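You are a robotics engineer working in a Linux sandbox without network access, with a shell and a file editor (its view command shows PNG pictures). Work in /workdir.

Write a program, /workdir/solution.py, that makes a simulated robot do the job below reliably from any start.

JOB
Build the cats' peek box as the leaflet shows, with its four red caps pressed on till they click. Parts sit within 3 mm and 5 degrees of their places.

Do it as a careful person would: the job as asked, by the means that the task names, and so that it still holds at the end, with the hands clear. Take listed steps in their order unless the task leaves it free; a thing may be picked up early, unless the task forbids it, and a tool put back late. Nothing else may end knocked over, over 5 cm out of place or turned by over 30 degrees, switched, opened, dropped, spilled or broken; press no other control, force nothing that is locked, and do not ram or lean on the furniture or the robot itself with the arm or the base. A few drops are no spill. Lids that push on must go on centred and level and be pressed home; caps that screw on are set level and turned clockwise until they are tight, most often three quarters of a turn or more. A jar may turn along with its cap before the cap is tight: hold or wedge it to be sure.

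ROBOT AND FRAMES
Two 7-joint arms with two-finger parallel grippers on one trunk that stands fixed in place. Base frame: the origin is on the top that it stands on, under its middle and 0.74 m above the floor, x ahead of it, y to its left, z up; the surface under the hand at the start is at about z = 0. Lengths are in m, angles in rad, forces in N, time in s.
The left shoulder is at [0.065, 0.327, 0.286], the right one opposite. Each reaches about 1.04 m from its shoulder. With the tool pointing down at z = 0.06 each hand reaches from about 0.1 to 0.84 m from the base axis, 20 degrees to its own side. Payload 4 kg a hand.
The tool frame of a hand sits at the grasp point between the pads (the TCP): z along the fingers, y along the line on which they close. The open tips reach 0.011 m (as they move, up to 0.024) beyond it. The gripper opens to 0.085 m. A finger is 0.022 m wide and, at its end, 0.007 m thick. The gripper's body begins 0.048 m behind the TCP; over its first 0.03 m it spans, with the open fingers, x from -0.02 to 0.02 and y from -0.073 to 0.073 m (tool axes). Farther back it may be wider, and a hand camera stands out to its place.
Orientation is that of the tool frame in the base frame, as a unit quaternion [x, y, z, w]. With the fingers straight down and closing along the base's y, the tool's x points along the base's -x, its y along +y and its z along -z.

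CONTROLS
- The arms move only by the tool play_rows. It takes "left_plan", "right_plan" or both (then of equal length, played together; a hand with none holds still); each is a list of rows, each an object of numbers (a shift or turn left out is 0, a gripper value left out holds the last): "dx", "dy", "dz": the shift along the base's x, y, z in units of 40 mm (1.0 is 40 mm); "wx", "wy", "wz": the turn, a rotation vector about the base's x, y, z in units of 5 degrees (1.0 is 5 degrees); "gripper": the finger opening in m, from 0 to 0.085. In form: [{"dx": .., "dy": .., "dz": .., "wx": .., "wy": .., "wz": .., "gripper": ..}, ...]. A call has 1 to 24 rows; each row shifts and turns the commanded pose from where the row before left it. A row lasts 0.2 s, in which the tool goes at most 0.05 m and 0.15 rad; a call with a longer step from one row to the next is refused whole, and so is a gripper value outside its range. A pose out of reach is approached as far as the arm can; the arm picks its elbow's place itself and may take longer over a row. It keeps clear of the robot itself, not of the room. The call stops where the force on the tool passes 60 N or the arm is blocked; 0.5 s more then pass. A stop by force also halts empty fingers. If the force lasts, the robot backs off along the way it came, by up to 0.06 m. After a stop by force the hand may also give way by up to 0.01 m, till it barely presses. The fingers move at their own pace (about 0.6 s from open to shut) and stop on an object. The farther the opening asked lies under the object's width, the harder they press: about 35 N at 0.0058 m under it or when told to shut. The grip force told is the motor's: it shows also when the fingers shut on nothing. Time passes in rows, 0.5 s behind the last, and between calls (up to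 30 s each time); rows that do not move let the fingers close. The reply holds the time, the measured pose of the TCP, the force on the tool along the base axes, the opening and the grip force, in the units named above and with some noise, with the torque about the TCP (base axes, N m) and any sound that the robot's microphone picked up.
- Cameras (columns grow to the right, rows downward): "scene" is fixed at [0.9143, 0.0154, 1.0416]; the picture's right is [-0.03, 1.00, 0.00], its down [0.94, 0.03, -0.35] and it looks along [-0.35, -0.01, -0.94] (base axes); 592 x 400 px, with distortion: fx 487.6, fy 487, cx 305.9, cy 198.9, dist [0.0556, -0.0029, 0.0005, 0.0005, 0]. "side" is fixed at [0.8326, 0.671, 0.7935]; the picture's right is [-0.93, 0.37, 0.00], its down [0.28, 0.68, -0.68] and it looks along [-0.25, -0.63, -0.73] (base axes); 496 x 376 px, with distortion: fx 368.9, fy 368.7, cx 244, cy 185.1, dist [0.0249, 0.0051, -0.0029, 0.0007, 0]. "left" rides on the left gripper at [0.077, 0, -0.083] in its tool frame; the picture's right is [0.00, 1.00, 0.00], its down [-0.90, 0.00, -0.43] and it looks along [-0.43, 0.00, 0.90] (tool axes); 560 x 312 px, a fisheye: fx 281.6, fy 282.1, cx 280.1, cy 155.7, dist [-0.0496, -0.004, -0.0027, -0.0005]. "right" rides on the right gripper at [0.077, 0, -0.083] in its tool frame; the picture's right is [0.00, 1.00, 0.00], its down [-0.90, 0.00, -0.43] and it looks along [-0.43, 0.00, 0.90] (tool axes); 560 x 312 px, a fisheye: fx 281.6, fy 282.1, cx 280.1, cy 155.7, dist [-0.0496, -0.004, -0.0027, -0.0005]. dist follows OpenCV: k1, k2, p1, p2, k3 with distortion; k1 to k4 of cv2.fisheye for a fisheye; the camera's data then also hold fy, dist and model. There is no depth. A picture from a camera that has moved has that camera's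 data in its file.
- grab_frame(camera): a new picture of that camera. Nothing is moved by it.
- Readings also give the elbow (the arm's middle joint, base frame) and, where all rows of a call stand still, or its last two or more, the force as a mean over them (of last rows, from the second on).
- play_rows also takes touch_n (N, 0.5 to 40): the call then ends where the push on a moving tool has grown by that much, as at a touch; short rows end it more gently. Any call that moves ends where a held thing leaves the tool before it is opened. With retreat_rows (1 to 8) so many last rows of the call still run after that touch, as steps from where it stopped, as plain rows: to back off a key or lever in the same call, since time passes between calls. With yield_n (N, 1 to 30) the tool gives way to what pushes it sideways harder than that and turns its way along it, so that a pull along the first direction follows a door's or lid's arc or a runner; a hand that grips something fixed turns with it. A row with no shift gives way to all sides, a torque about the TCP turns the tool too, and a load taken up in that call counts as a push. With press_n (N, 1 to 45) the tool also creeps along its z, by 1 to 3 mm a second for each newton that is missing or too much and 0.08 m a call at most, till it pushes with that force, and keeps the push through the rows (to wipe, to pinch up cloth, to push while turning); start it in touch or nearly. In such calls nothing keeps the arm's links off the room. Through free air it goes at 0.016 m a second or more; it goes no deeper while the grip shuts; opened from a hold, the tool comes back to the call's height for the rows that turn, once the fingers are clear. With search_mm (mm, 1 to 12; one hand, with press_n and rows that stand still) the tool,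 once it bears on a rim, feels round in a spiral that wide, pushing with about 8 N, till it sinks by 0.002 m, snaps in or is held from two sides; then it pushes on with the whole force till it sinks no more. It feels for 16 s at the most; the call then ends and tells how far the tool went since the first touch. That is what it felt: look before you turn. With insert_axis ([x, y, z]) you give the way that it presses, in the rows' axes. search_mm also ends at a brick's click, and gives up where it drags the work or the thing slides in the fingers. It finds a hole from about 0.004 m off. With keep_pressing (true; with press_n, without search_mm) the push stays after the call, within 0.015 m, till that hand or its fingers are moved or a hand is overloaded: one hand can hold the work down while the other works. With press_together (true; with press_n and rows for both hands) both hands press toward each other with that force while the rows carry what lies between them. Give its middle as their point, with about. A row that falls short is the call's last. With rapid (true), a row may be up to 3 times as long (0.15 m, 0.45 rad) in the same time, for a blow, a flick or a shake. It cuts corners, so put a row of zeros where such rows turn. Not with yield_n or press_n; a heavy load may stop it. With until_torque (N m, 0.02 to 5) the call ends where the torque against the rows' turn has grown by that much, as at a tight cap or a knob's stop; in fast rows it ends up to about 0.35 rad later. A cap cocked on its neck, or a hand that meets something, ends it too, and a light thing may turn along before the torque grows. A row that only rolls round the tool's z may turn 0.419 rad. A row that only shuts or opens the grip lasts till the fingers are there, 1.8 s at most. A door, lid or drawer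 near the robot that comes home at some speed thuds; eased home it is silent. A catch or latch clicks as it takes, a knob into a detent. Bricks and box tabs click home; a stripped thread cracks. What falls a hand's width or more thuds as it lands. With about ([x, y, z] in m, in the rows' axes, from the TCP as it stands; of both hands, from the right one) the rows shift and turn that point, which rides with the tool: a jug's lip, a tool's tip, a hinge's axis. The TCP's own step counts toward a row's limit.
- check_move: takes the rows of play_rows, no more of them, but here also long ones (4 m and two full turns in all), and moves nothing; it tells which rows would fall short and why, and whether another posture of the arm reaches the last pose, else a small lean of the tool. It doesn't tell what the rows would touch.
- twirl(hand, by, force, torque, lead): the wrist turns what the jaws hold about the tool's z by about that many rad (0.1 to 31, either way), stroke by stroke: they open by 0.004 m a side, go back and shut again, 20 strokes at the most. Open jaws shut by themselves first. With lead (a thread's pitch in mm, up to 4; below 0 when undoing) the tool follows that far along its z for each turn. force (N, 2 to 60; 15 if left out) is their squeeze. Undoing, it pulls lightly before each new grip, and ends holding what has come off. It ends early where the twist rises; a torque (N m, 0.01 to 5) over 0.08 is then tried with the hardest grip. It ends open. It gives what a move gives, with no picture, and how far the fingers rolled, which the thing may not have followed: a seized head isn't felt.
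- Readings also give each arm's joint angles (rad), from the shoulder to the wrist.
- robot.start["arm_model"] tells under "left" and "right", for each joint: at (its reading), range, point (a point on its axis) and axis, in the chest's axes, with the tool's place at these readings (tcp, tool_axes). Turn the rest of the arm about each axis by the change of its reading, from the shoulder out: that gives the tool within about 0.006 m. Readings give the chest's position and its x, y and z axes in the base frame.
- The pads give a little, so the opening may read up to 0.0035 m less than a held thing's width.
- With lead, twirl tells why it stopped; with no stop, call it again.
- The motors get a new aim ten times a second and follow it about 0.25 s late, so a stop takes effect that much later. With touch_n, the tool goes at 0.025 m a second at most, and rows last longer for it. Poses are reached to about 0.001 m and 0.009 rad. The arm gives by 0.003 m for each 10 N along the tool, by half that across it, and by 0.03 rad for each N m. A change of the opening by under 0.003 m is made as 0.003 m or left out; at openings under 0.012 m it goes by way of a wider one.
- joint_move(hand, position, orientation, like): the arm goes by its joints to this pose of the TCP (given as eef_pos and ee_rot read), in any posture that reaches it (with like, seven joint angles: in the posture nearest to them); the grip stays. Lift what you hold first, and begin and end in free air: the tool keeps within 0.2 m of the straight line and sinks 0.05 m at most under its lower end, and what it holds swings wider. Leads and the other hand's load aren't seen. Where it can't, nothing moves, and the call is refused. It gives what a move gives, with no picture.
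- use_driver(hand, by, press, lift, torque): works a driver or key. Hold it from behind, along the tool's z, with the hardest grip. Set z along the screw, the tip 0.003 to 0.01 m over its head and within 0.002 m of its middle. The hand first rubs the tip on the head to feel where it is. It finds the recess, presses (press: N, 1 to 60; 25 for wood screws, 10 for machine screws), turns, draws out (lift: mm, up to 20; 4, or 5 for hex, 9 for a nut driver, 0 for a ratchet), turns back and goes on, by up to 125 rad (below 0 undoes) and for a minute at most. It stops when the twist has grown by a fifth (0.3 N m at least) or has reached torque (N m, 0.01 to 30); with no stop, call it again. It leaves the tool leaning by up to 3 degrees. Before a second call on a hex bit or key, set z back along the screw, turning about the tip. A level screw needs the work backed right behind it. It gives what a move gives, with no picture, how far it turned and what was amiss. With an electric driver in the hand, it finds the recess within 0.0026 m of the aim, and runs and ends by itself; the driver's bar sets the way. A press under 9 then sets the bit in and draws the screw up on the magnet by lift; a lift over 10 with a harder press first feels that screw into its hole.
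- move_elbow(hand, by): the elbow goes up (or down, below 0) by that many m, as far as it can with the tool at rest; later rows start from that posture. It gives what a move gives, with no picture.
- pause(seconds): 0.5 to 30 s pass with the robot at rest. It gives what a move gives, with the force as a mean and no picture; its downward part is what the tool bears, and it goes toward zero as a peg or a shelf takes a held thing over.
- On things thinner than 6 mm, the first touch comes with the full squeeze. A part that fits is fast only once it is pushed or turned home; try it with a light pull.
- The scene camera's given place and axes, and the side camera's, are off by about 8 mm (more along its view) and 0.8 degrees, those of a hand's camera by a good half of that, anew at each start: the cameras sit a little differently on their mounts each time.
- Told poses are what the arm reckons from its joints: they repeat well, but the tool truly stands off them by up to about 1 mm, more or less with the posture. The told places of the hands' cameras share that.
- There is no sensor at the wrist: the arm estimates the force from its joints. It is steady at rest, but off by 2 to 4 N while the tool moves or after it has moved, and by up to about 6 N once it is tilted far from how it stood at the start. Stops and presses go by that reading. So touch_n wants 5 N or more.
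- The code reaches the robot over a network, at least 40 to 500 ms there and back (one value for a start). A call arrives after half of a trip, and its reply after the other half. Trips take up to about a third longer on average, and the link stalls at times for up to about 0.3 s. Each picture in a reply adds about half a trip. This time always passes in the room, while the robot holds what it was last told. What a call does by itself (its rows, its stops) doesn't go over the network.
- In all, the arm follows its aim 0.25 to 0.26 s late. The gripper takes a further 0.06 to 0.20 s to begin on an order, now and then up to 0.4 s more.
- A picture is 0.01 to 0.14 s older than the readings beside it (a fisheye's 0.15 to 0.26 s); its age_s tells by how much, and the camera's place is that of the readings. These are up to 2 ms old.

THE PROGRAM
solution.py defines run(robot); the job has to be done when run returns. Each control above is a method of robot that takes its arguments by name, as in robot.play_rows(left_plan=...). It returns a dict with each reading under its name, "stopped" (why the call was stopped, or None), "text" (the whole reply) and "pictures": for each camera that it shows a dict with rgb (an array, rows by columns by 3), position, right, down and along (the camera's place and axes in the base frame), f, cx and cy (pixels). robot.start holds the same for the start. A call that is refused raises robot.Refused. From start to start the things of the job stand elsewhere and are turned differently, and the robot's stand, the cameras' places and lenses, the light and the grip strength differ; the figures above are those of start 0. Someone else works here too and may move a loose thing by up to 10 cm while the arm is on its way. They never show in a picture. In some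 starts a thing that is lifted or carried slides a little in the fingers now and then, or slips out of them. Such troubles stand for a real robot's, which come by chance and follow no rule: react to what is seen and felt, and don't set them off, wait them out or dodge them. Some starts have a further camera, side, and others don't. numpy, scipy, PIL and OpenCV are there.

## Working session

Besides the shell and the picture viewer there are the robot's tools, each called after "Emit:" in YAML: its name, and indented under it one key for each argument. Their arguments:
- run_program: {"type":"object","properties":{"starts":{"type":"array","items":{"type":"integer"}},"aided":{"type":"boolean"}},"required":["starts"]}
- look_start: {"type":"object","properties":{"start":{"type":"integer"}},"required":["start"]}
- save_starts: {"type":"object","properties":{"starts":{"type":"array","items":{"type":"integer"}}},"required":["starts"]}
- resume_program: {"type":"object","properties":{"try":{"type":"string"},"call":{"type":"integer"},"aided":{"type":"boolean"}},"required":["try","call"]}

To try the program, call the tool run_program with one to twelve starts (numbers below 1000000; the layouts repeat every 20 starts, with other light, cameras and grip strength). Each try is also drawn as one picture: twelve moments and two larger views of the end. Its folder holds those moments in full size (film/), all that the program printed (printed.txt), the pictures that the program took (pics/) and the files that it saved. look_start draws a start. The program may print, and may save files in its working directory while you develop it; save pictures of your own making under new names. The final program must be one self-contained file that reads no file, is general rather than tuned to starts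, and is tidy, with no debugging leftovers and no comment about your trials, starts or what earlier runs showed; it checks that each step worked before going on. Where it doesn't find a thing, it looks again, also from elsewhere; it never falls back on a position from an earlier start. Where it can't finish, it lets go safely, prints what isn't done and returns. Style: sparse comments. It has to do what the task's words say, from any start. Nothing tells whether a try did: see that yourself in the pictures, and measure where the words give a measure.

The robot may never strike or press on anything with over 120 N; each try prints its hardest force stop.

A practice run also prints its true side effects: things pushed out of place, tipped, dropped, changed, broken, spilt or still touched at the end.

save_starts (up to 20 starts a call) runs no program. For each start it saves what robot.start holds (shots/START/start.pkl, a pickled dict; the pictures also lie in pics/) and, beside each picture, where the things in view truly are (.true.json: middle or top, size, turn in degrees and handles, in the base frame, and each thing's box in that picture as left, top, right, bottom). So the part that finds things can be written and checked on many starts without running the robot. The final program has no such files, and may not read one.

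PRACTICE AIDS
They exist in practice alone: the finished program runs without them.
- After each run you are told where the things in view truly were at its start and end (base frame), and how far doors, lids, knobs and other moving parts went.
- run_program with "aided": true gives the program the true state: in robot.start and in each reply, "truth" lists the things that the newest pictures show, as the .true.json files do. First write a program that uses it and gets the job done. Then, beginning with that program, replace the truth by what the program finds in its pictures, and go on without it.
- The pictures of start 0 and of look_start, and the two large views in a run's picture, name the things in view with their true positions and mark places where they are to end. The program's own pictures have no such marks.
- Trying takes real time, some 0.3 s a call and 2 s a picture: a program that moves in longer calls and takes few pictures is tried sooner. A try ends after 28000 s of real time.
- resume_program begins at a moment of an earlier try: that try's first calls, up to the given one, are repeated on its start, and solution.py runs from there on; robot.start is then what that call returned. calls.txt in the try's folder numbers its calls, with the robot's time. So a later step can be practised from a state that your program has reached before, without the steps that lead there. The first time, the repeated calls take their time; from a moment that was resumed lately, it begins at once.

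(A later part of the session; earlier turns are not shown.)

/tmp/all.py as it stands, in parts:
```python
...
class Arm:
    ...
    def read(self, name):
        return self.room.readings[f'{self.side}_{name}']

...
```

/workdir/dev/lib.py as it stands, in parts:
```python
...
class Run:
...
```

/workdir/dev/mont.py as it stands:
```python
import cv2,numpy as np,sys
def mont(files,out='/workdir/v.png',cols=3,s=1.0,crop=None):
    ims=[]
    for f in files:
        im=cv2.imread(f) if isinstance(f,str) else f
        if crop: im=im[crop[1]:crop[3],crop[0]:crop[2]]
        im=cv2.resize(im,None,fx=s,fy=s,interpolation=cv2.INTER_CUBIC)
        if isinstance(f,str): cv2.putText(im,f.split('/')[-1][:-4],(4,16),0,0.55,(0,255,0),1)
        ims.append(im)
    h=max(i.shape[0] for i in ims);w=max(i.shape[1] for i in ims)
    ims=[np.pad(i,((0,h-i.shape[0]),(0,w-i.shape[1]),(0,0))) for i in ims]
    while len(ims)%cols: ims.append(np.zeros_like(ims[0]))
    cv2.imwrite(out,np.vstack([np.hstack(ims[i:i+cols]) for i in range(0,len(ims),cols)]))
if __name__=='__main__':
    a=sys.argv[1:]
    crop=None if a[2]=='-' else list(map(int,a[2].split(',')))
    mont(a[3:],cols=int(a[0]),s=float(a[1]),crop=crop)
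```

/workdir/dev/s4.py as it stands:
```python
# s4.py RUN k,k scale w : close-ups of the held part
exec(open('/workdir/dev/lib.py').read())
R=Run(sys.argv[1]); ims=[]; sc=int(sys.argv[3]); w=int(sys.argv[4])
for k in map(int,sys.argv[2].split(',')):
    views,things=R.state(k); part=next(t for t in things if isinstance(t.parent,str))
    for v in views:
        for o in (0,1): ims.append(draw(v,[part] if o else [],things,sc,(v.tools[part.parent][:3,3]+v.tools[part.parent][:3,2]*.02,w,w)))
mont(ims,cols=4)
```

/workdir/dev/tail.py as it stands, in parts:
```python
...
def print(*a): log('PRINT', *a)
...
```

View /workdir/runs/022_start283/film.png

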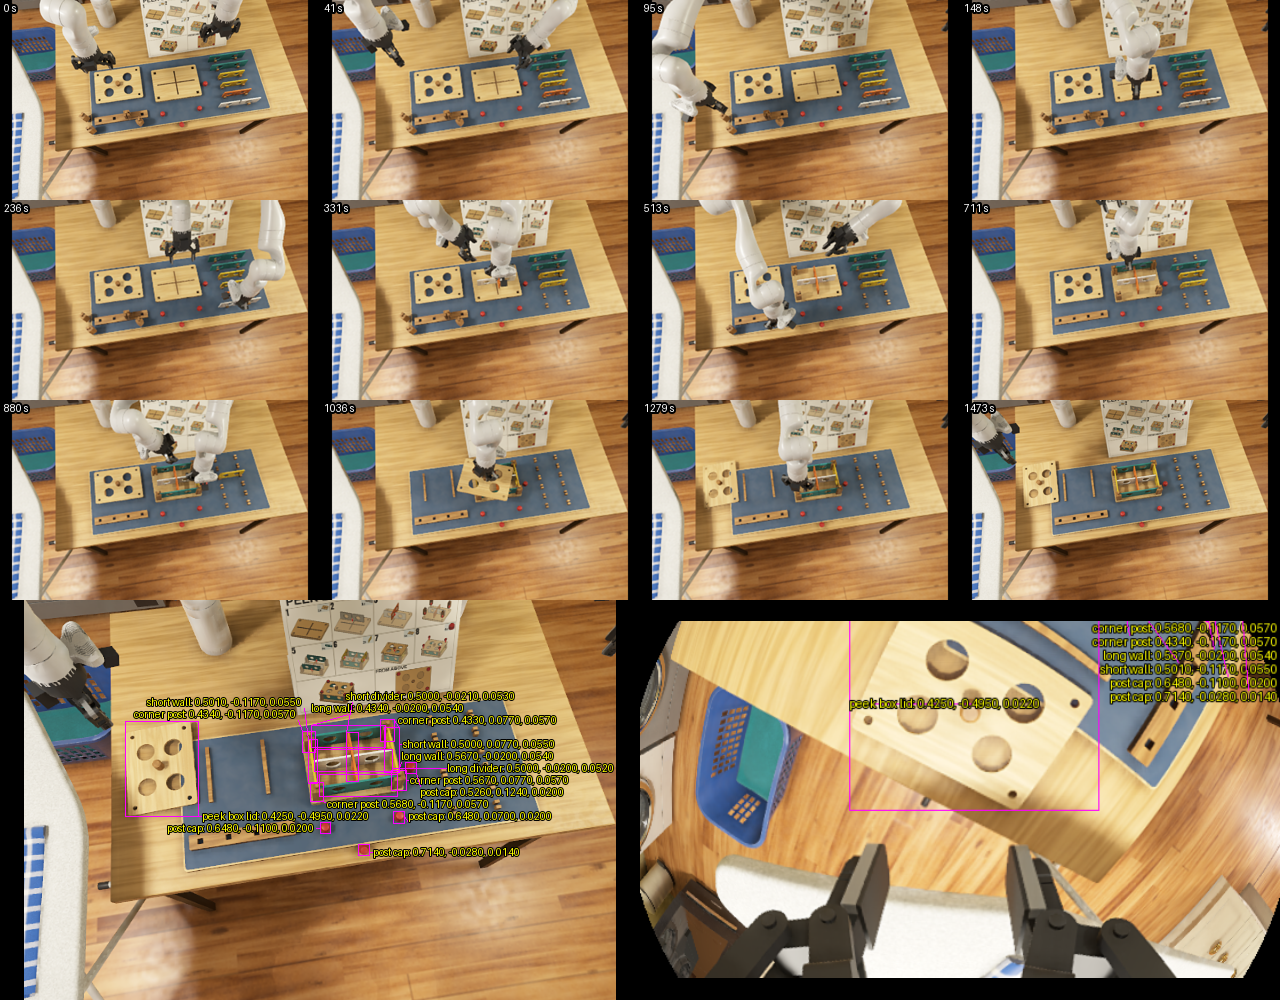

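```bash
cd /workdir && cat dev/lib.py dev/show.py dev/zoom.py dev/g1.py
```

```text
import pickle,glob,sys,os,time
for f in sorted(glob.glob('/workdir/src/*.py')): exec(compile(open(f).read(),f,'exec'))
sys.path.insert(0,'/workdir/dev')
from mont import mont
np.set_printoptions(precision=2,suppress=True,linewidth=170)
TOLD={'left':pose((0.07683,-0.00097,-0.0833),rot(np.radians([-20,-19.98,88.33]))),'right':pose((0.07575,-0.00035,-0.08225),rot(np.radians([-20,-19.98,88.33])))}
def fingers(w):
    h=w/2*1000; t=(-0.0335+math.sqrt(0.0575**2-(w/2-0.0055)**2))*1000
    return Boxes.spans(*[b for s in (-1,1) for b in ((-12.5,12.5,s*(h-1),s*(h+9),t-40,t+1),(-21,21,s*(h-1),s*(h+33),t-80,t-36))])
def mkview(f,mounts):
    r=pickle.load(open(f,'rb')); side,p=list(r['pictures'].items())[0]
    v=View(p,side,mounts[side]); T=v.told@inv(TOLD[side]); v.tools={side:T}
    v.robot_boxes=fingers(r['last'][side+'_grip_width'] if 'last' in r else 0.085).at(T); v.name=os.path.basename(f)[:-4]; v.truth=r.get('truth')
    return v
def draw(v,things,scene=(),s=2,box=None):
    im=cv2.resize(v.rgb.astype(np.uint8)[:,:,::-1],None,fx=s,fy=s,interpolation=cv2.INTER_CUBIC); im=np.ascontiguousarray(im); allp=[]
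    for si in sightings([v],things,scene):
        gap,trust,uv,n,q=si.match(1.0); allp.append(uv)
        for p,g,t in zip(uv,gap,trust):
            c=(0,255,0) if t>0.4 and abs(g)<0.6 else (0,255,255) if t>0.4 else (255,0,255)
            cv2.circle(im,tuple(np.round(((p+0.5)*s-0.5)*16).astype(int)),10 if s<3 else 16,c,-1,cv2.LINE_AA,4)
    if box:
        c=v.project(box[0][None])[0] if box[0] is not None else np.concatenate(allp).mean(0)
        c=((c+.5)*s).astype(int); w,h=box[1]*s//2,box[2]*s//2
        im=np.pad(im,((2000,2000),(2000,2000),(0,0)))[2000+c[1]-h:2000+c[1]+h,2000+c[0]-w:2000+c[0]+w].copy()
    cv2.putText(im,getattr(v,'name',''),(4,16),0,0.55,(0,255,0),1)
    return im
def mmdeg(d): return np.r_[d[:3]*1000,np.degrees(d[3:])]
def ortho(v,o,u,w,hu,hv,res=0.00025,grid=0.01,gain=1):
    a=np.arange(-hu,hu,res);b=np.arange(-hv,hv,res)
    X=np.array(o)+a[None,:,None]*np.array(u)+b[:,None,None]*np.array(w)
    m=v.project(X).astype(np.float32)
    im=np.clip(cv2.remap(v.rgb[:,:,::-1].copy(),m[...,0],m[...,1],cv2.INTER_CUBIC)*gain,0,255).astype(np.uint8)
    for g in np.arange(-50,51)*grid:
        for h in np.arange(-50,51)*grid:
            cv2.circle(im,(int(round((g+hu)/res)),int(round((h+hv)/res))),2 if (abs(g)<1e-6 or abs(h)<1e-6) else 1,(255,0,255),-1)
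    cv2.putText(im,getattr(v,'name',''),(4,16),0,0.55,(0,255,0),1)
    return im
SH={'peek box floor':FLOOR,'peek box lid':LID,'corner post':POST,'post cap':CAP,'long wall':LONG_WALL,'short wall':SHORT_WALL,'long divider':LONG_DIVIDER,'short divider':SHORT_DIVIDER}
def gt(s):
    D=pickle.load(open('/workdir/dev/gt.pkl','rb'))[s]; mounts={k:Mount() for k in D['mounts']}
    for k in mounts: mounts[k].local=D['mounts'][k]
    views=[]
    for n,j in D['jit'].items():
        v=mkview(f'/workdir/runs/009_start{s}/{n}.pkl',mounts); v.local=j; views.append(v)
    return views,[Thing(SH[n],T) for n,T,t in D['things']],Thing(BOARD,flat(D['fx']+.03,D['fy']-.004,0))
STARTS=(101,103,106,109,111,113,115,116)
import json
def loads(f):
    out=[]
    with open(f,'rb') as h:
        while True:
            try: out.append(pickle.load(h))
            except Exception: return out
BYNAME={s.name:s for s in (*SH.values(),BOARD)}
class Run:
    def __init__(s,name):
        s.dir=glob.glob(f'/workdir/runs/{name}*')[0]; s.D={d['k']:d for d in loads(s.dir+'/dump.pkl')}; s.R={n:(nm,r) for nm,n,r in loads(s.dir+'/rec.pkl')}
    def pic(s,n,side):
        p=dict(s.R[n][1]['pictures'][side]); files=sorted((f for f in glob.glob(s.dir+'/pics/*.png') if int(os.path.basename(f).split('_')[0])),key=lambda f:int(os.path.basename(f).split('_')[0]))
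        grabs=[m for m in sorted(s.R) if s.R[m][0]=='grab_frame']; f=files[grabs.index(n)-len(grabs)]; assert side in f and len(files)==len(grabs),(len(files),len(grabs))
        p['rgb']=cv2.imread(f)[:,:,::-1]; return p
    def state(s,k):
        d=s.D[k]; things=[Thing(BYNAME[n],T,p) for n,T,p in d['things']]
        floor=next((t for t in things if t.shape is FLOOR),None)
        for t in things:
            if t.parent=='floor': t.parent=floor
        views=[]
        for n,side,m,l,tools,bp,bh in d['views']:
            mt=Mount(); mt.local=m; mt.cast=d.get('casts',{}).get(side,mt.cast); v=View(s.pic(n,side),side,mt); v.local=l; v.tools=tools; v.robot_boxes=Boxes(bp,bh); v.name=f'#{k} {n} {side}'; views.append(v)
        return views,things
def job(R,k):
    class Fake:
        class Refused(Exception): pass
    d=R.D[k]; r=Fake(); o=d.get('origin') or R.R[0][1]; r.start={**o,'pictures':{c:{**p,'rgb':np.zeros((4,4,3))} for c,p in o['pictures'].items()}}
    J=Job(r); n=max(m for m in R.R if m<=d['n'] and R.R[m][0] not in('grab_frame','check_move')); J.readings=dict(R.R[n][1])
    views,J.things=R.state(k); J.floor=next(t for t in J.things if t.shape is FLOOR); J.board=next(t for t in J.things if t.shape is BOARD); J.limits=surroundings(J.board.local)
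    for a,(m,c,aim,grip) in zip(J.arms,d['arms']):
        a.mount.local,a.camera,a.aim,a.grip=m,c,aim,grip; a.mount.cast=d.get('casts',{}).get(a.side,a.mount.cast); a.held=next((t for t in J.things if t.parent==a.side),None)
    return J,views
def put(J,a,T,w=None):
    a.aim=T; J.readings[a.side+'_eef_pos']=T[:3,3]; J.readings[a.side+'_ee_rot']=Rotation.from_matrix(T[:3,:3]).as_quat()
    if w is not None: J.readings[a.side+'_grip_width']=w
# show.py RUN k[,k..] [scale] [raw] : overlays of dumps
exec(open('/workdir/dev/lib.py').read())
R=Run(sys.argv[1]); sc=int(sys.argv[3]) if len(sys.argv)>3 else 1; ims=[]
for k in map(int,sys.argv[2].split(',')):
    views,things=R.state(k)
    for v in views[-6:]: ims.append(draw(v,[] if 'raw' in sys.argv else [t for t in things if t.shape is not BOARD],things,sc))
mont(ims,cols=2 if sc>1 or len(ims)<5 else 3)
# zoom.py RUN k name [scale] [n]: close-ups of the nearest thing called name
exec(open('/workdir/dev/lib.py').read())
R=Run(sys.argv[1]); views,things=R.state(int(sys.argv[2])); c=np.array(eval(sys.argv[3]))*MM; sc=int(sys.argv[4]); w=int(sys.argv[5]) if len(sys.argv)>5 else 60
views=sorted(views,key=lambda v:np.linalg.norm(v.eye()[:3,3]-c))[:6]
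mont([draw(v,[t for t in things if t.shape is not BOARD] if o else [],things,sc,(c,w,w)) for o in (0,1) for v in views],cols=len(views))
# g1.py RUN k0 k1 : replays gauges
exec(open('/workdir/dev/lib.py').read())
R=Run(sys.argv[1]); prev=None
for k in range(int(sys.argv[2]),int(sys.argv[3])+1):
    if R.D[k]['tag']!='gauge': prev=None; continue
    J,views=job(R,k); arm=next(a for a in J.arms if a.held); part=arm.held; old=part.local
    if prev is None:
        P=grasps(part.shape)[0]; nom=min(inv(P),key=lambda T:apart(T,old)[0]+apart(T,old)[1]*0.002); prev=nom
    part.local=prev
    for v in views: v.local=np.eye(4)
    s_old=support(views,Thing(part.shape,old,arm.side),J.standing())[0]
    t=time.time(); J.gauge(arm,views,True); prev=part.local
    tr=[x for x in R.D[k]['truth'] or [] if x['name'].endswith(part.shape.name)]; c=part.centre(views[0].tools)
    tr=min(tr,key=lambda x:np.linalg.norm(x['centre']-c)) if tr else None
    print(k,part.shape.name,'old',mmdeg(offset(old,nom)).round(1),'new',mmdeg(offset(part.local,nom)).round(1),'sup',np.array([support([v],part,J.things)[0] for v in views]+[support(views,Thing(part.shape,old,arm.side),J.standing())[0],support(views,part,J.things)[0]]),'tilt %.1f'%np.degrees(np.arccos(part.at(views[0].tools)[2,2])),tr and ((tr['centre']-c).round(4)*1000,tr['tilt']),'%.1f'%(time.time()-t))
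```

```bash
cd /workdir && cat > t.py <<'E'
exec(open('/workdir/dev/lib.py').read())
R=Run('022_start283')
for k in range(118,134):
    d=R.D[k]; fl=[T for n,T,p in d['things'] if n=='floor'][0]
    tr=[(x['name'][-10:],x['centre']) for x in d['truth'] if 'floor' in x['name'] or 'lid' in x['name'] or 'long div' in x['name']]
    print(k,d['tag'],fl[:3,3]*1000,[ (v[1],v[4][v[1]][:3,3]*1000) for v in d['views']][:2],tr)
E
python3 t.py; python3 dev/show.py 022_start283 121,122,132 1
```

```text
118 add [500.09 -20.89   9.9 ] [] [('ng divider', [0.5, -0.02, 0.052]), ('ek box lid', [0.465, -0.305, 0.033]), (' box floor', [0.5, -0.02, 0.018])]
119 inspect [500.09 -20.89   9.9 ] [('right', array([ 468.32, -333.32,  169.34])), ('right', array([ 480.11, -280.66,  170.04]))] [('ng divider', [0.5, -0.02, 0.052]), ('ek box lid', [0.465, -0.305, 0.033]), (' box floor', [0.5, -0.02, 0.018])]
120 plan [500.09 -20.89   9.9 ] [] [('ng divider', [0.5, -0.02, 0.052]), ('ek box lid', [0.465, -0.305, 0.033]), (' box floor', [0.5, -0.02, 0.018])]
121 gauge [500.77 -20.24  10.01] [('right', array([500.36, -20.89, 151.04])), ('left', array([592.67,  84.63, 189.49]))] [('ng divider', [0.5, -0.02, 0.052]), ('ek box lid', [0.501, -0.021, 0.132]), (' box floor', [0.5, -0.02, 0.018])]
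122 gauge [500.59 -17.12   9.82] [('right', array([500.03, -19.36, 142.09])), ('left', array([592.68,  84.72, 189.49]))] [('ng divider', [0.5, -0.02, 0.052]), ('ek box lid', [0.501, -0.019, 0.123]), (' box floor', [0.5, -0.02, 0.018])]
123 gauge [500.68 -17.1    9.96] [('right', array([500.59, -16.22, 132.74])), ('left', array([592.59,  84.72, 189.49]))] [('ng divider', [0.5, -0.02, 0.052]), ('ek box lid', [0.501, -0.016, 0.114]), (' box floor', [0.5, -0.02, 0.018])]
124 gauge [500.47 -16.2    9.96] [('right', array([499.37, -16.09, 139.65])), ('left', array([592.58,  84.73, 189.49]))] [('ng divider', [0.5, -0.02, 0.052]), ('ek box lid', [0.5, -0.016, 0.121]), (' box floor', [0.5, -0.02, 0.018])]
125 gauge [500.68 -16.2    9.94] [('right', array([501.  , -15.86, 132.7 ])), ('left', array([592.58,  84.72, 189.49]))] [('ng divider', [0.5, -0.02, 0.052]), ('ek box lid', [0.502, -0.016, 0.114]), (' box floor', [0.5, -0.02, 0.018])]
126 gauge [500.72 -13.25   9.86] [('right', array([500.12, -16.08, 139.55])), ('left', array([592.59,  84.72, 189.49]))] [('ng divider', [0.5, -0.02, 0.052]), ('ek box lid', [0.501, -0.016, 0.121]), (' box floor', [0.5, -0.02, 0.018])]
127 gauge [500.8  -13.17   9.96] [('right', array([500.42, -12.71, 132.7 ])), ('left', array([592.58,  84.73, 189.49]))] [('ng divider', [0.5, -0.02, 0.052]), ('ek box lid', [0.501, -0.013, 0.114]), (' box floor', [0.5, -0.02, 0.018])]
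128 gauge [500.75 -11.22   9.89] [('right', array([500.42, -12.94, 139.71])), ('left', array([592.57,  84.73, 189.49]))] [('ng divider', [0.5, -0.02, 0.052]), ('ek box lid', [0.501, -0.013, 0.121]), (' box floor', [0.5, -0.02, 0.018])]
129 gauge [501.04 -11.22   9.94] [('right', array([501.71, -10.78, 132.84])), ('left', array([592.58,  84.72, 189.49]))] [('ng divider', [0.5, -0.02, 0.052]), ('ek box lid', [0.502, -0.011, 0.114]), (' box floor', [0.5, -0.02, 0.018])]
130 gauge [500.56 -11.15   9.95] [('right', array([501.84, -11.14, 139.94])), ('left', array([592.58,  84.73, 189.49]))] [('ng divider', [0.5, -0.02, 0.052]), ('ek box lid', [0.502, -0.011, 0.121]), (' box floor', [0.5, -0.02, 0.018])]
131 gauge [501.22  -9.65   9.93] [('right', array([500.6 ,  -9.96, 132.67])), ('left', array([592.58,  84.72, 189.49]))] [('ng divider', [0.5, -0.02, 0.052]), ('ek box lid', [0.501, -0.01, 0.114]), (' box floor', [0.5, -0.02, 0.018])]
132 gauge [500.67  -8.34   9.91] [('right', array([500.31, -10.2 , 139.84])), ('left', array([592.68,  84.72, 189.49]))] [('ng divider', [0.5, -0.02, 0.052]), ('ek box lid', [0.5, -0.01, 0.121]), (' box floor', [0.5, -0.02, 0.018])]
133 review [500.67  -8.34   9.91] [] [('ng divider', [0.5, -0.02, 0.052]), ('ek box lid', [0.5, -0.009, 0.133]), (' box floor', [0.5, -0.02, 0.018])]
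```

View /workdir/v.png

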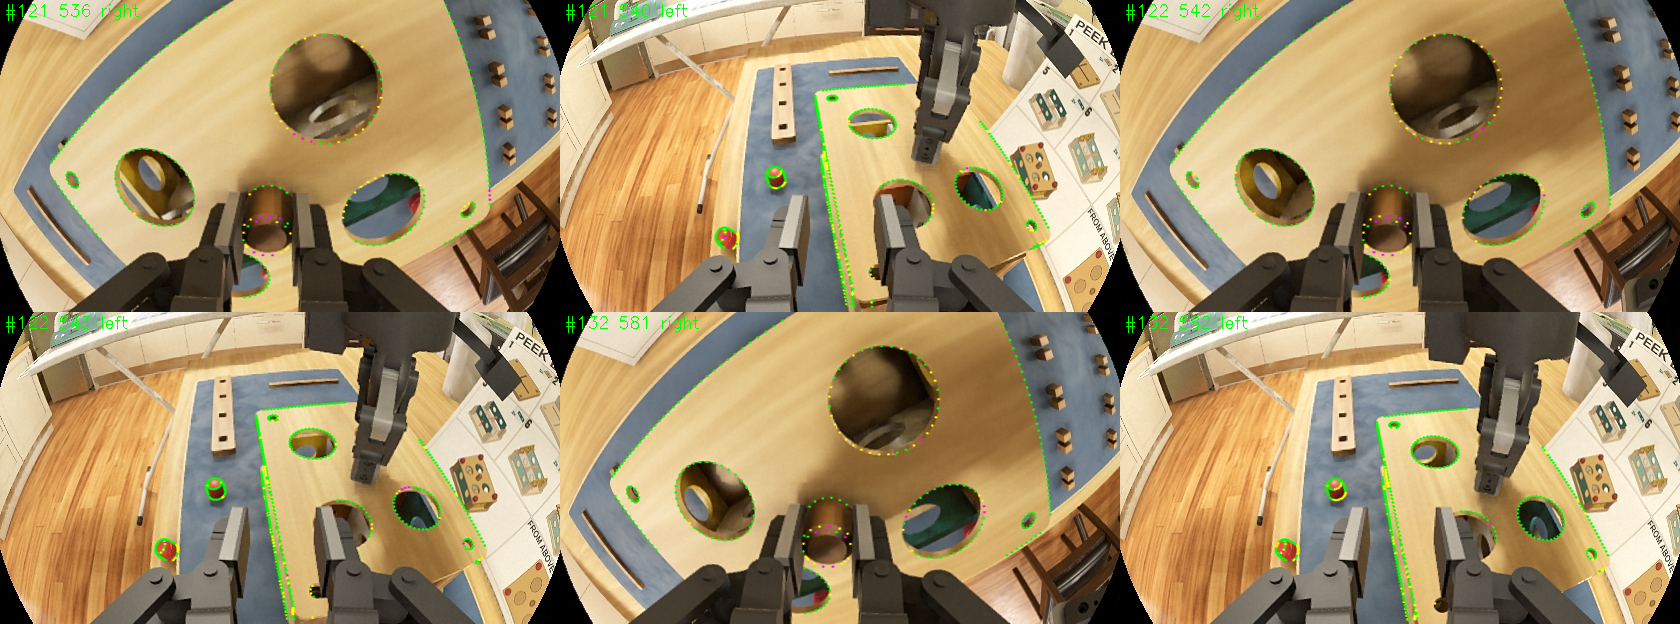

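```bash
cd /workdir && awk -F'[][ ]' '$2>=636 && $2<=662' runs/022_start286/log.txt | cut -c1-330; echo ------; awk -F'[][ ]' '$2>=400 && $2<=460' runs/022_start286/log.txt | cut -c1-230 | grep -v "^\[[0-9 ]*\] check" ; python3 dev/show.py 022_start286 148 2
```

```text
[640 1242] take left err [-0.13 -0.24  0.51  0.22 -0.13 -0.06] true[-0.1 -0.6 -0.1] yaw90.0 tilt0
[641 1244]    width 0.0221 39.6 [0.0, -0.5, -0.8]
[647 1254] check right hand would fall short: row 14 (row 14: the arm would meet the other arm; short by 0.044 m and 0.105 rad; no clear posture reaches the last pose from here; it does with the tool turned by [0.087, 0.227, 0.087] rad about the base axes)
[648 1256] REFUSED joint_move it found no way there; nothing moved
[649 1256] check right hand would fall short: row 15 (row 15: the arm would meet the other arm; short by 0.024 m and 0.07 rad; no clear posture reaches the last pose from here; it does with the tool turned by [0.175, 0.14, 0.14] rad about the base axes)
[650 1257] REFUSED joint_move it found no way there; nothing moved
[651 1257] check right hand would fall short: row 12, 13 (row 12: the arm would meet the other arm; short by 0.007 m and 0.017 rad; no clear posture reaches the last pose from here; it does with the tool turned by [0.157, 0.192, 0.087] rad about the base axes)
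[652 1259] REFUSED joint_move it found no way there; nothing moved
[656 1268] gauge [0.27 0.39 0.75] inhand [ 3.1  0.1  6.5  0.2  3.1 -0.6] floor [ 0.9  0.4 -0.7 -0.1] obs [0.3 0.1 0.1] err [ 3.1 -0.2 26.4  0.3 -2.9  0.6] #148
[656 1268] PRINT Setback: the lid is not to be made out in the hand
[656 1268] == set_down  #149
[659 1278]     play_rows stopped in row 8 (left hand): touch
[661 1281] == review  #150
------
[407 862] REFUSED joint_move it found no way there; nothing moved
[409 864] REFUSED joint_move it found no way there; nothing moved
[411 865] REFUSED joint_move it found no way there; nothing moved
[413 867] REFUSED joint_move it found no way there; nothing moved
[415 868] REFUSED joint_move it found no way there; nothing moved
[417 870] REFUSED joint_move it found no way there; nothing moved
[419 872] REFUSED joint_move it found no way there; nothing moved
[421 874] REFUSED joint_move it found no way there; nothing moved
[421 874] gauge [0.86 0.76] inhand [-0.6 -0.3  5.7  0.2  0.5  0.1] floor [ 0.3 -0.2  0.6 -0.1] obs [0. 0. 0.] err [-0.3 -0.8 84.8  0.1  0.2  0.2] #84
[422 876]       lower 82.0 [0. 0.] [-0.4  0.3 82.4  0.1  0.2  0.2] [-1.7, -0.7, -0.9]
[423 876] gauge [0.86 0.76] inhand [-0.5 -0.3  5.7  0.2  0.6  0.1] floor [-0.2 -0.   0.  -0. ] obs [0. 0. 0.] err [-0.3  0.4 82.4  0.1  0.2  0.2] #85
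[424 878]       lower 79.0 [0. 0.] [ 0.5  0.5 79.2  0.1 -0.3  0.2] [-1.1, -0.9, -0.2]
[425 880]       lower 75.5 [0. 0.] [-0.6 -0.3 74.7 -0.1  0.1 -0.3] [0.0, -0.3, -1.1]
[426 882]       lower 66.0 [0. 0.] [ 0.5 -0.5 66.6 -0.1  0.2  0.2] [-0.3, -0.4, -2.0]
[427 882] gauge [0.85 0.75] inhand [-0.6 -0.3  5.6  0.2  0.6  0.1] floor [ 0.1 -0.  -0.  -0. ] obs [0. 0. 0.] err [ 0.4 -0.5 66.7 -0.   0.2  0.2] #86
[427 882] THREAD long wall 73 tries 1
[428 884]       lower 64.0 [0. 0.] [ 0.  -0.3 64.7 -0.1 -0.3 -0.3] [0.4, -0.7, -2.1]
[429 886]       lower 60.5 [0. 0.] [-0.6  0.6 60.3 -0.   0.2  0.1] [-0.7, -0.3, -2.3]
[430 888]       lower 51.0 [0. 0.] [ 0.3  0.  51.4 -0.   0.2  0.1] [0.5, -1.5, -1.8]
[431 888] gauge [0.8  0.75] inhand [-0.5 -0.3  5.6  0.3  0.6  0.1] floor [ 0.3 -0.1 -0.1  0.1] obs [0. 0. 0.] err [-0.   0.1 51.5  0.1  0.3  0.1] #87
[432 891]       lower 37.0 [0. 0.] [ 0.2 -0.3 36.9  0.1 -0.2 -0.3] [0.9, -0.9, -2.3]
[433 891] gauge [0.81 0.76] inhand [-0.3 -0.3  5.4  0.3  0.6  0.1] floor [ 0.  -0.1  0.  -0.1] obs [0. 0. 0.] err [ 0.1  0.  37.1  0.  -0.3 -0.3] #88
[434 894]       lower 23.0 [0. 0.] [ 0.4  0.1 22.7 -0.1 -0.2  0.2] [0.2, -0.2, -2.0]
[435 894] gauge [0.83 0.73] inhand [-3.6  0.  -4.2  0.2 -6.2 -0.1] floor [ 0.   0.  -0.2  0.1] obs [0. 0. 0.] err [ 0.8 -3.3 32.4 -6.7 -0.2  0.4] #89
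[435 894]       lift [21.84 42.92]
[437 897] gauge [0.83 0.74] inhand [-0.7 -0.1  3.6  0.2  0.1 -0. ] floor [-0.2  0.2 -0.1 -0.1] obs [0. 0. 0.] err [ 0.4 -0.4 67.7 -0.8 -0.2  0.4] #90
[438 900]       lower 64.0 [-0.5 -0. ] [-0.3  0.9 63.6  0.2  0.1  0. ] [0.9, -2.2, -2.1]
[439 901]       lower 60.5 [-0.5 -0. ] [ 0.3  0.3 60.2  0.2  0.1  0.2] [0.1, -1.2, -1.8]
[440 904]       lower 51.0 [-0.5 -0. ] [-0.1  0.4 51.  -0.4  0.  -0.5] [0.4, -1.3, -2.2]
[441 904] gauge [0.84 0.74] inhand [-0.6 -0.2  3.5  0.2  0.1  0. ] floor [ 0.2 -0.1  0.7  0.2] obs [0. 0. 0.] err [-0.4  0.2 50.4  0.1  0.  -0.7] #91
[442 906]       lower 37.0 [-0.5 -0. ] [-0.   0.2 37.   0.1  0.   0.2] [-0.4, -1.5, -2.6]
[443 906] gauge [0.81 0.72] inhand [-0.5 -0.3  3.5  0.3  0.1  0. ] floor [ 0.1 -0.3 -0.1  0.1] obs [0. 0. 0.] err [-0.2  0.4 37.2  0.2  0.1  0.1] #92
[444 910]       lower 23.0 [-0.5 -0. ] [-0.4  1.6 22.9  0.2  0.1  0.1] [0.7, -1.2, -2.6]
[445 910] gauge [0.81 0.68] inhand [-0.3 -0.3  3.6  0.3  0.   0.1] floor [ 0.   0.1 -0.2 -0.2] obs [0. 0. 0.] err [-0.4  2.1 22.9 -0.1  0.1  0.2] #93
[446 912]       lower 9.0 [-0.5 -0. ] [ 0.1 -0.2  8.6 -0.2 -0.3 -0.3] [0.0, -0.2, -2.3]
[447 912] gauge [0.8  0.71] inhand [-0.1 -0.3  3.6  0.2 -0.   0.1] floor [-0.  -0.   0.  -0.1] obs [0. 0. 0.] err [ 0.1  0.2  8.6 -0.3 -0.3 -0.1] #94
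[447 912] THREAD long wall 58 tries 2
[448 915]       lower -1.8 [-0.5 -0. ] [-0.4  0.2 -1.7 -0.3  0.2  0.1] [0.2, -0.9, -2.9]
[449 915] gauge [0.79 0.7 ] inhand [-0.1 -0.3  3.5  0.2 -0.   0.1] floor [ 0.1  0.1 -0.4  0.1] obs [0. 0. 0.] err [-0.4  0.1 -1.3 -0.3  0.3 -0. ] #95
[453 920] register 0.75 [ 0.2 -0.1 -0.  -0. ]
[453 920] sits long wall False [-0.2  0.2  3.8  0.1  0.1 -0.1] misfit 4.0 [  0.87 128.16] lead 160 true[-0.6  0.9 -0.3] yaw-90.0 tilt0 #96
[453 920] == add long wall #97
[460 934] inspect long wall True +2 0.84 272 [567 131  26] z[ 0. -0.  1.] yaw-90 true[ 0.   0.  -0.6] yaw-90.0 tilt0 #98
[460 934] == add long wall #99
[460 934] PLAN long wall 0.05 [454 405  67] z[ 0. -0. -1.] yaw90 seat [  0. -67.  73.] left [-30   0  -6] z[0. 0. 1.] yaw180 lean 0 0 cpu 0.3 #100
```

View /workdir/v.png

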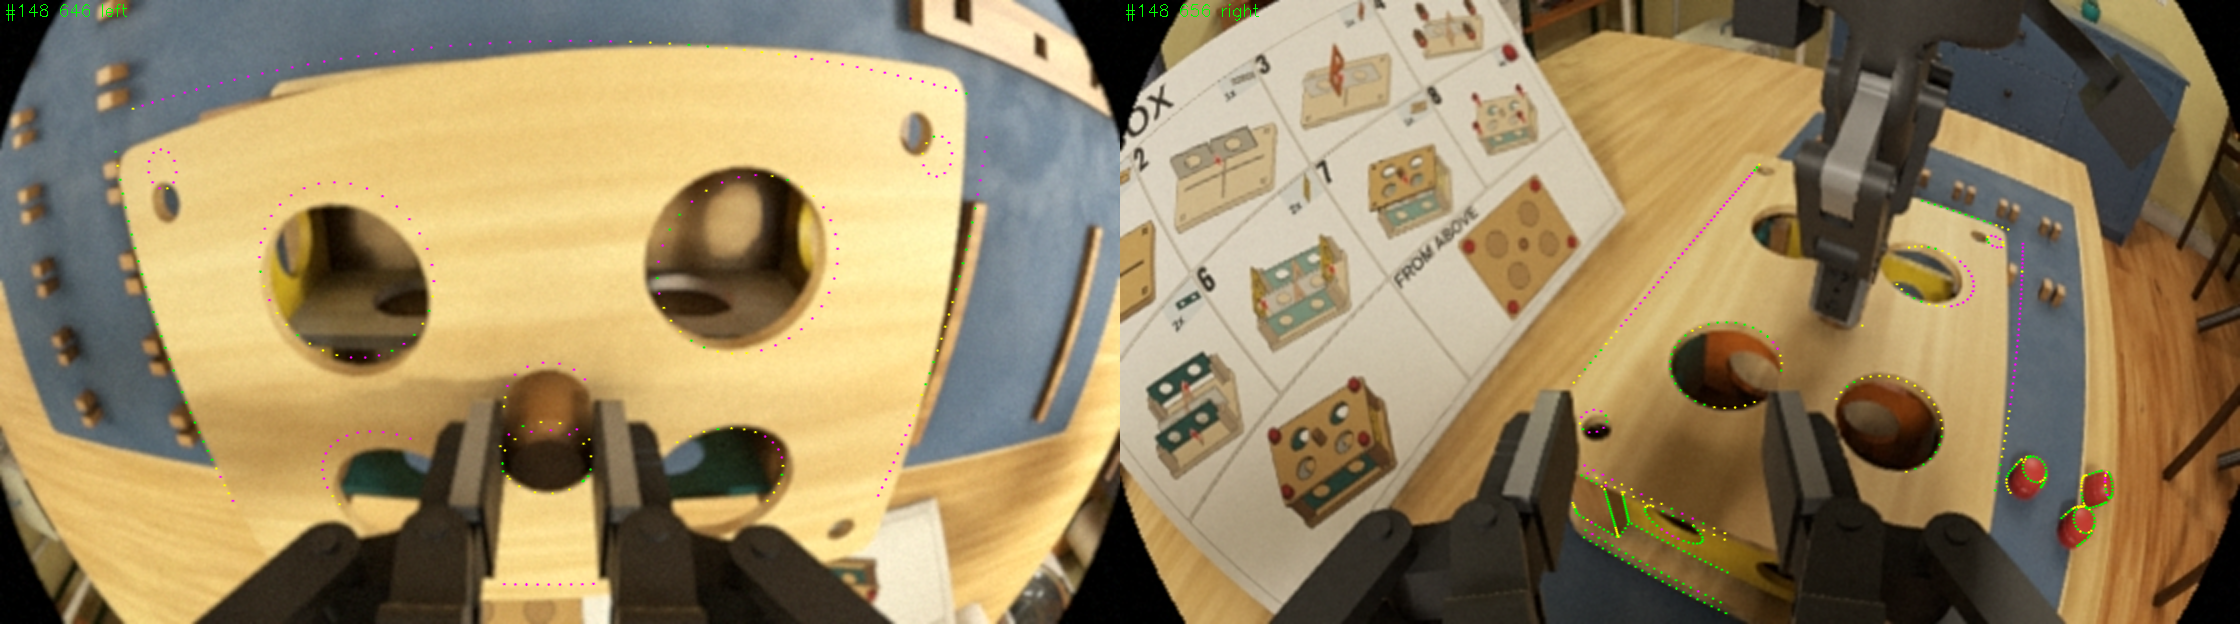

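```bash
cd /workdir && awk -F'[][ ]' '$2>=186 && $2<=206' runs/022_start293/log.txt | cut -c1-200; echo -----; awk -F'[][ ]' '$2>=480 && $2<=830' runs/022_start293/log.txt | grep -v "sits .* True\|^\[[0-9 ]*\] *lower\|check \|register" | cut -c1-200 | head -120; python3 dev/s4.py 022_start293 34 3 110
```

```text
[190 374] take right err [ 1.08  0.12  0.08 -0.05  0.07  0.07] true[ 0.3  0.4 -0.3] yaw90.0 tilt0
[191 375]    width 0.0259 37.7 [-0.7, 1.2, 1.4]
[203 399] gauge [0.18 0.52 0.83] inhand [ 40.1   0.4 -16.3   0.2  35.    0.4] floor [ 0.3 -0.1 -0.2  0.1] obs [ 0.1 -0.7  0.1] err [ 1.  39.9 45.3 34.7 -0.1 -0.7] #34
[203 399] PRINT Setback: the post is not to be made out in the hand
[203 399] == set_down  #35
-----
[481 937] == add long wall #93
[490 957] inspect long wall True +2 0.86 312 [455 355  67] z[-0. -0. -1.] yaw90 true[ 0.1 -0.1 -0.9] yaw90.0 tilt0 #94
[490 957] inspect long wall True +0 0.86 254 [405 355  67] z[-0. -0. -1.] yaw-90 true[-0.1 -0.1 -0.8] yaw90.0 tilt0 #95
[490 957] PLAN long wall 0.05 [405 355  67] z[-0. -0. -1.] yaw-90 seat [ 0. 67. 73.] left [-30   0  -6] z[0. 0. 1.] yaw180 lean 0 0 cpu 1.0 #96
[495 966] take left err [-0.73 -0.18 -0.16  0.24 -0.1   0.14] true[ 0.6  0.4 -0.7] yaw90.0 tilt0
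[496 968]    width 0.0049 35.5 [0.6, 0.4, 0.1]
[499 974]     play_rows stopped in row 20 (left hand): the held thing left the tool
[499 974] PRINT Setback: lost a long wall
[499 974] == review  #97
[512 995] sits post False [ 0.1 -0.2  0.5  0.1 -2.4  0.1] misfit 3.6 [  0.71 278.36] lead 22 true[-1.6 -0.2  0.8] yaw-179.0 tilt3 #100
[512 995] == hunt long wall #104
[526 1026] cand long wall [((0.78), [593, 152, 36])] #105
[526 1026] inspect long wall True +0 0.78 310 [580 152  61] z[ 0.46  0.01 -0.89] yaw-89 true[ 0.2 -0.  -0. ] yaw91.0 tilt27 #106
[526 1026] == add post #107
[550 1083] inspect post True +6 0.75 20 [567 177  16] z[-0.06  0.    1.  ] yaw-179 true[ 0.2 -0.3  0.3] yaw-179.0 tilt3 #108
[550 1083] PLAN post 0.74 [567 177  16] z[-0.06  0.    1.  ] yaw-179 seat [-97.  67.   5.] left [ 0  0 76] z[ 0.  0. -1.] yaw180 lean 3 0 cpu 0.1 #109
[558 1104] take left err [ 0.82  0.21 -0.06 -0.1  -0.14  0.13] true[ 0.2 -0.3 -0. ] yaw-179.0 tilt3
[559 1105]    width 0.0259 37.9 [-0.9, 1.4, -1.4]
[567 1117] gauge [0.67 0.67 0.77] inhand [ 0.7  0.2 -0.6  0.1 -0.2  0.2] floor [0.1 0.8 0.1 0.1] obs [-0.7  0.3 -0.9] err [ 0.6 -1.5 29.6 -0.5 -0.  -0. ] #110
[570 1120] gauge [0.7  0.63 0.78] inhand [ 0.3  0.3 -0.3  0.1 -0.3  0.4] floor [-0.3 -0.2 -0.   0.1] obs [-0.9 -0.  -1.2] err [ 0.2 -0.2 20.2 -0.2  0.3 -0.2] #111
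[575 1127] gauge [0.67 0.61 0.75] inhand [-0.2  0.2 -0.   0.1 -0.5  0.5] floor [-0.2 -0.  -0.4 -0. ] obs [-0.4 -0.5 -1. ] err [-0.2 -0.7  6.   0.1  0.4 -0.4] #112
[575 1127] THREAD post 12 tries 1
[576 1129]     play_rows stopped in row 3 (left hand): touch
[578 1129] gauge [0.64 0.53 0.76] inhand [-0.4  0.1  0.1  0.1 -0.6  0.7] floor [-0.1  0.2  0.   0.1] obs [-0.5 -0.5 -1.1] err [-0.5 -1.1  4.7  0.   0.4 -0.6] #113
[579 1132]     play_rows stopped in row 4 (left hand): touch
[581 1132] gauge [0.64 0.59 0.75] inhand [-0.6  0.   0.1  0.2 -0.7  0.7] floor [ 0.1 -0.1  0.  -0.1] obs [-0.4 -0.3 -1. ] err [-0.5 -0.8  4.6 -0.1  0.2 -0. ] #114
[582 1136]     play_rows stopped in row 6 (left hand): touch
[584 1136] gauge [0.63 0.63 0.75] inhand [-0.8 -0.   0.1  0.2 -0.8  0.8] floor [ 0.2 -0.1 -0.1  0. ] obs [-0.6 -0.4 -0.8] err [-0.4 -0.9  4.7  0.   0.2 -0.1] #115
[584 1136] PRINT Setback: the post does not go home
[584 1136]       lift [4.64 4.73]
[585 1139] == review  #116
[606 1183] gauge [0.69 0.64 0.77] inhand [-0.5 -0.1 -0.1  0.4 -0.8  0.8] floor [-0.3 -0.2  0.4  0.2] obs [-0.4  0.3 -1.2] err [ 1.1  0.4 29.3  0.2  0.  -0.1] #122
[609 1186] gauge [0.71 0.62 0.78] inhand [-0.4 -0.1 -0.3  0.4 -0.8  0.7] floor [ 0.1 -0.2 -0.1  0. ] obs [-0.9  0.1 -1.3] err [-0.8  0.2 20.2  0.2  0.2 -0.1] #123
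[614 1192] gauge [0.65 0.64 0.76] inhand [-0.6 -0.2 -0.2  0.4 -0.8  0.8] floor [ 0.1 -0.  -0.   0. ] obs [-0.5 -0.3 -1.2] err [-0.3 -0.3  4.6  0.2  0.1 -0.1] #124
[614 1192] THREAD post 12 tries 1
[615 1195]     play_rows stopped in row 3 (left hand): touch
[617 1195] gauge [0.66 0.63 0.76] inhand [-0.6 -0.3 -0.1  0.4 -0.9  0.8] floor [-0.   0.1  0.  -0. ] obs [-0.5 -0.2 -1.2] err [-0.3 -0.2  4.6  0.3  0.1 -0.1] #125
[618 1198]     play_rows stopped in row 4 (left hand): touch
[620 1198] gauge [0.66 0.64 0.76] inhand [-0.7 -0.3 -0.1  0.5 -0.9  0.9] floor [-0.1 -0.2  0.   0. ] obs [-0.8 -0.5 -1.5] err [-0.3 -0.1  4.5  0.2  0.2  0. ] #126
[621 1202]     play_rows stopped in row 6 (left hand): touch
[623 1202] gauge [0.65 0.64 0.76] inhand [-0.8 -0.3 -0.1  0.5 -1.   0.9] floor [ 0.  -0.1 -0.  -0. ] obs [-0.8 -0.5 -1.5] err [-0.4 -0.2  4.5  0.2  0.2  0.1] #127
[623 1202] PRINT Setback: the post does not go home
[623 1202]       lift [4.46 4.55]
[624 1205] == review  #128
[643 1240] gauge [0.68 0.68 0.78] inhand [-0.5 -0.2 -0.3  0.5 -0.9  0.8] floor [-0.1 -0.3  0.2  0.1] obs [-1.4  0.4 -0.4] err [ 0.1  0.7 29.2  0.1  0.2  0.1] #134
[646 1242] gauge [0.66 0.67 0.78] inhand [-0.7 -0.3 -0.1  0.5 -0.9  0.9] floor [ 0.   0.2 -0.1  0. ] obs [-1.2  0.2 -0.4] err [ 0.9 -0.8 20.4 -0.2 -0.  -0.5] #135
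[651 1249] gauge [0.64 0.71 0.76] inhand [-0.6 -0.2 -0.1  0.5 -0.8  0.9] floor [-0.  -0.4 -0.1  0.1] obs [-1.5  0.3 -0.3] err [-0.4  0.1  4.6  0.1  0.2  0. ] #136
[651 1249] THREAD post 12 tries 1
[654 1252] gauge [0.63 0.67 0.76] inhand [-0.6 -0.3 -0.2  0.5 -0.9  0.9] floor [ 0.1  0.2 -0.   0. ] obs [-1.4  0.2 -0.3] err [-0.4 -0.2 -0.2 -0.2  0.1 -0. ] #137
[658 1256] == add long wall #139
[665 1268] inspect long wall True +2 0.83 300 [455 355  67] z[-0. -0. -1.] yaw90 true[ 0.1 -0.5 -0.9] yaw90.0 tilt0 #140
[674 1286] cand long wall [((0.78), [608, 152, 23]), ((0.79), [608, 152, 22]), ((0.59), [607, 152, 19]), ((0.55), [608, 152, 26])] #141
[674 1286] inspect long wall True +2 0.77 288 [580 152  30] z[ 0.97 -0.   -0.24] yaw-90 true[ 0.3 -0.2 -1.8] yaw90.0 tilt72 #142
[674 1286] PLAN long wall 0.05 [455 355  67] z[-0. -0. -1.] yaw90 seat [  0. -67.  73.] left [-30   0  -6] z[0. 0. 1.] yaw180 lean 0 0 cpu 0.6 #143
[680 1301] take left err [ 0.55 -0.18 -0.9  -0.36  0.04 -0.  ] true[ 0.2 -0.7 -0.8] yaw90.0 tilt0
[681 1303]    width 0.0049 35.0 [-0.8, -0.3, -1.0]
[690 1320] gauge [0.6  0.8  0.78] inhand [ 0.1  0.1  0.5 -0.1 -0.1  0.1] floor [-0.3 -0.4 -0.4 -0. ] obs [-0.9 -0.3 -0.1] err [-0.4  0.1 91.  -0.1 -0.5 -0.4] #144
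[693 1323] gauge [0.66 0.79 0.78] inhand [ 0.6  0.3  0.3 -0.  -0.2  0.1] floor [0.1 0.3 0.1 0. ] obs [-0.9 -0.2  0.1] err [ 0.3 -0.9 81.6 -0.   0.1  0.1] #145
[698 1329] gauge [0.7  0.75 0.78] inhand [ 0.6  0.3  0.7  0.  -0.1  0.1] floor [ 0.  -0.3  0.2 -0. ] obs [-0.7 -0.5 -0.3] err [ 0.4  0.  66.2  0.3 -0.1  0.2] #146
[698 1329] THREAD long wall 73 tries 1
[703 1335] gauge [0.71 0.77 0.78] inhand [ 0.5  0.4  0.4  0.  -0.1  0. ] floor [0.2 0.  0.2 0. ] obs [-0.5 -0.2 -0.2] err [ 0.  -0.5 51.8  0.  -0.3  0.2] #147
[706 1339] gauge [0.69 0.83 0.78] inhand [ 0.4  0.5 -0.1  0.1 -0.2 -0.1] floor [ 0.1 -0.2 -0.1  0. ] obs [-1.   0.1 -0.4] err [-0.4  0.5 37.7 -0.3  0.2 -0.2] #148
[709 1342] gauge [0.72 0.78 0.77] inhand [ 0.5  0.4  0.2 -0.  -0.1 -0.1] floor [-0.3 -0.1  0.1 -0. ] obs [-1.   0.3 -0.8] err [ 0.3 -0.2 22.7  0.4 -0.1 -0.2] #149
[712 1346] gauge [0.63 0.75 0.74] inhand [ 0.8  0.4  0.6  0.  -0.  -0. ] floor [ 0.2  0.1 -0.4  0.1] obs [-0.9 -0.5 -0.4] err [ 0.   0.   8.9 -0.3 -0.1  0.2] #150
[712 1346] THREAD long wall 58 tries 1
[713 1349]     play_rows stopped in row 6 (left hand): touch
[715 1349] gauge [0.63 0.78 0.73] inhand [ 0.7  0.5  0.3  0.1 -0.2 -0.1] floor [ 0.1 -0.1  0.2 -0.1] obs [-0.2 -0.5 -0.4] err [ 0.3  0.7 -0.   0.2  0.3  0.4] #151
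[719 1353] == add long wall #153
[719 1353] PLAN long wall 4.28 [580 152  30] z[ 0.97 -0.   -0.24] yaw-90 seat [-0. 67. 73.] left [ 20 -17  28] z[0. 1. 0.] yaw0 right [-30   0  -6] z[0. 0. 1.] yaw180 lean 14 0 cpu 0.5 #154
[725 1366] take left err [-0.17 -0.66 -0.68  0.1   0.01 -0.05] true[ 0.8 -0.1 -0.8] yaw90.0 tilt72
[728 1371]    width 0.0836 0.1 [0.0, 0.0, 0.4]
[728 1371] PRINT Setback: the fingers missed the long wall
[728 1371] == review  #155
[740 1388] sits post False [-1.7 -0.4  0.4 -0.3  0.5  3.5] misfit 2.8 [  0.55 375.07] lead 14 true[-3.9 -1.2  0. ] yaw-89.0 tilt0 #158
[740 1388] sits post False [-0.7  0.2 -0.3  0.2  0.5  0.5] misfit 0.9 [  0.48 479.02] lead 11 true[-2.9  0.2  0. ] yaw-178.0 tilt0 #159
[740 1388] sits short divider False [-2.1  0.   0.  -0.  -0.6  0.3] misfit 2.9 [  0.73 487.09] lead 4 true[-3.3 -0.5  0.3] yaw-179.0 tilt0 #161
[740 1388] == add short divider #163
[750 1410] inspect short divider True +2 0.84 10 [495  81  22] z[0. 0. 1.] yaw-179 true[ 0.  -0.9  0.2] yaw-179.0 tilt0 #164
[750 1410] PLAN short divider 0.05 [495  81  22] z[0. 0. 1.] yaw-179 seat [ 0.  0. 12.] right [-30   0  67] z[ 0.  0. -1.] yaw180 lean 0 0 cpu 0.2 #165
[759 1431] take right err [ 0.56  0.37  0.91 -0.06  0.13  0.31] true[-0.2 -0.2  0.1] yaw-179.0 tilt0
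[760 1432]    width 0.0049 35.3 [0.0, 0.1, 2.2]
[768 1446] gauge [0.78 0.71 0.75] inhand [ 0.1  0.1  0.4  0.1 -0.2  0.3] floor [-2.5 -0.1 -0.2  0.5] obs [-0.2 -0.  -0.3] err [ 1.7 -0.7 78.5 -0.1  0.4 -1. ] #166
[771 1448] gauge [0.63 0.75 0.75] inhand [ 0.3  0.2  0.3  0.  -0.1  0.4] floor [ 0.1 -0.1  0.1  0. ] obs [-0.  -0.3 -0.2] err [ 0.8  0.7 70.1  0.2 -0.3 -0.1] #167
[776 1455] gauge [0.66 0.8  0.77] inhand [ 0.2  0.4  0.5 -0.1 -0.1  0.3] floor [ 0.1 -0.1 -0.2 -0.1] obs [-0.2 -0.7  0.4] err [ 0.6  0.8 53.4 -0.1 -0.2 -0. ] #168
[776 1455] THREAD short divider 61 tries 1
[781 1462] gauge [0.71 0.82 0.77] inhand [ 0.   0.3  1.1 -0.1 -0.1  0.3] floor [-0.1  0.1  0.  -0.1] obs [-0.4 -1.6  0.5] err [ 0.3  0.5 23.1  0.2  0.1  0.1] #169
[781 1462] THREAD short divider 30 tries 1
[786 1468] gauge [0.7  0.76 0.77] inhand [ 0.1  0.3  0.6 -0.2 -0.2  0.4] floor [ 0.4 -0.3 -0.2  0.1] obs [-0.1 -0.9  0.5] err [ 0.2  0.1  0.   0.2  0.3 -0.2] #170
[786 1468] THREAD short divider 4 tries 1
[790 1472] == add post #172
[796 1482] inspect post True +2 0.74 15 [427 176  14] z[ 0. -0.  1.] yaw-89 true[0.5 0.  0.3] yaw-89.0 tilt0 #173
[796 1482] == add post #174
[805 1495] inspect post True +3 0.71 25 [562 178  14] z[0. 0. 1.] yaw-178 true[0.5 0.2 0.3] yaw-178.0 tilt0 #175
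[805 1495] == add long wall #176
[819 1524] cand long wall [((0.83), [618, 153, 13]), ((0.83), [618, 153, 13]), ((0.83), [618, 153, 13]), ((0.83), [618, 153, 13])] #177
[819 1524] inspect long wall True +3 0.83 402 [589 154  13] z[ 1.   -0.03  0.  ] yaw88 true[ 0.4 -0.7  0.1] yaw88.0 tilt90 #178
[819 1524] PLAN long wall 4.4 [589 154  13] z[ 1.   -0.03  0.  ] yaw88 seat [ 0. 67. 16.] left [70 17 28] z[-0. -1. -0.] yaw0 right [-30   0  63] z[ 0.  0. -1.] yaw180 lean 0 0 cpu 0.6 #179
[824 1535] take left err [-0.33  0.7   0.13 -0.11 -0.04  0.45] true[ 0.2 -0.6  0.1] yaw88.0 tilt90
[825 1537]    width 0.0567 37.9 [-0.1, -1.2, 1.8]
[826 1538] == hand_over  #180
```

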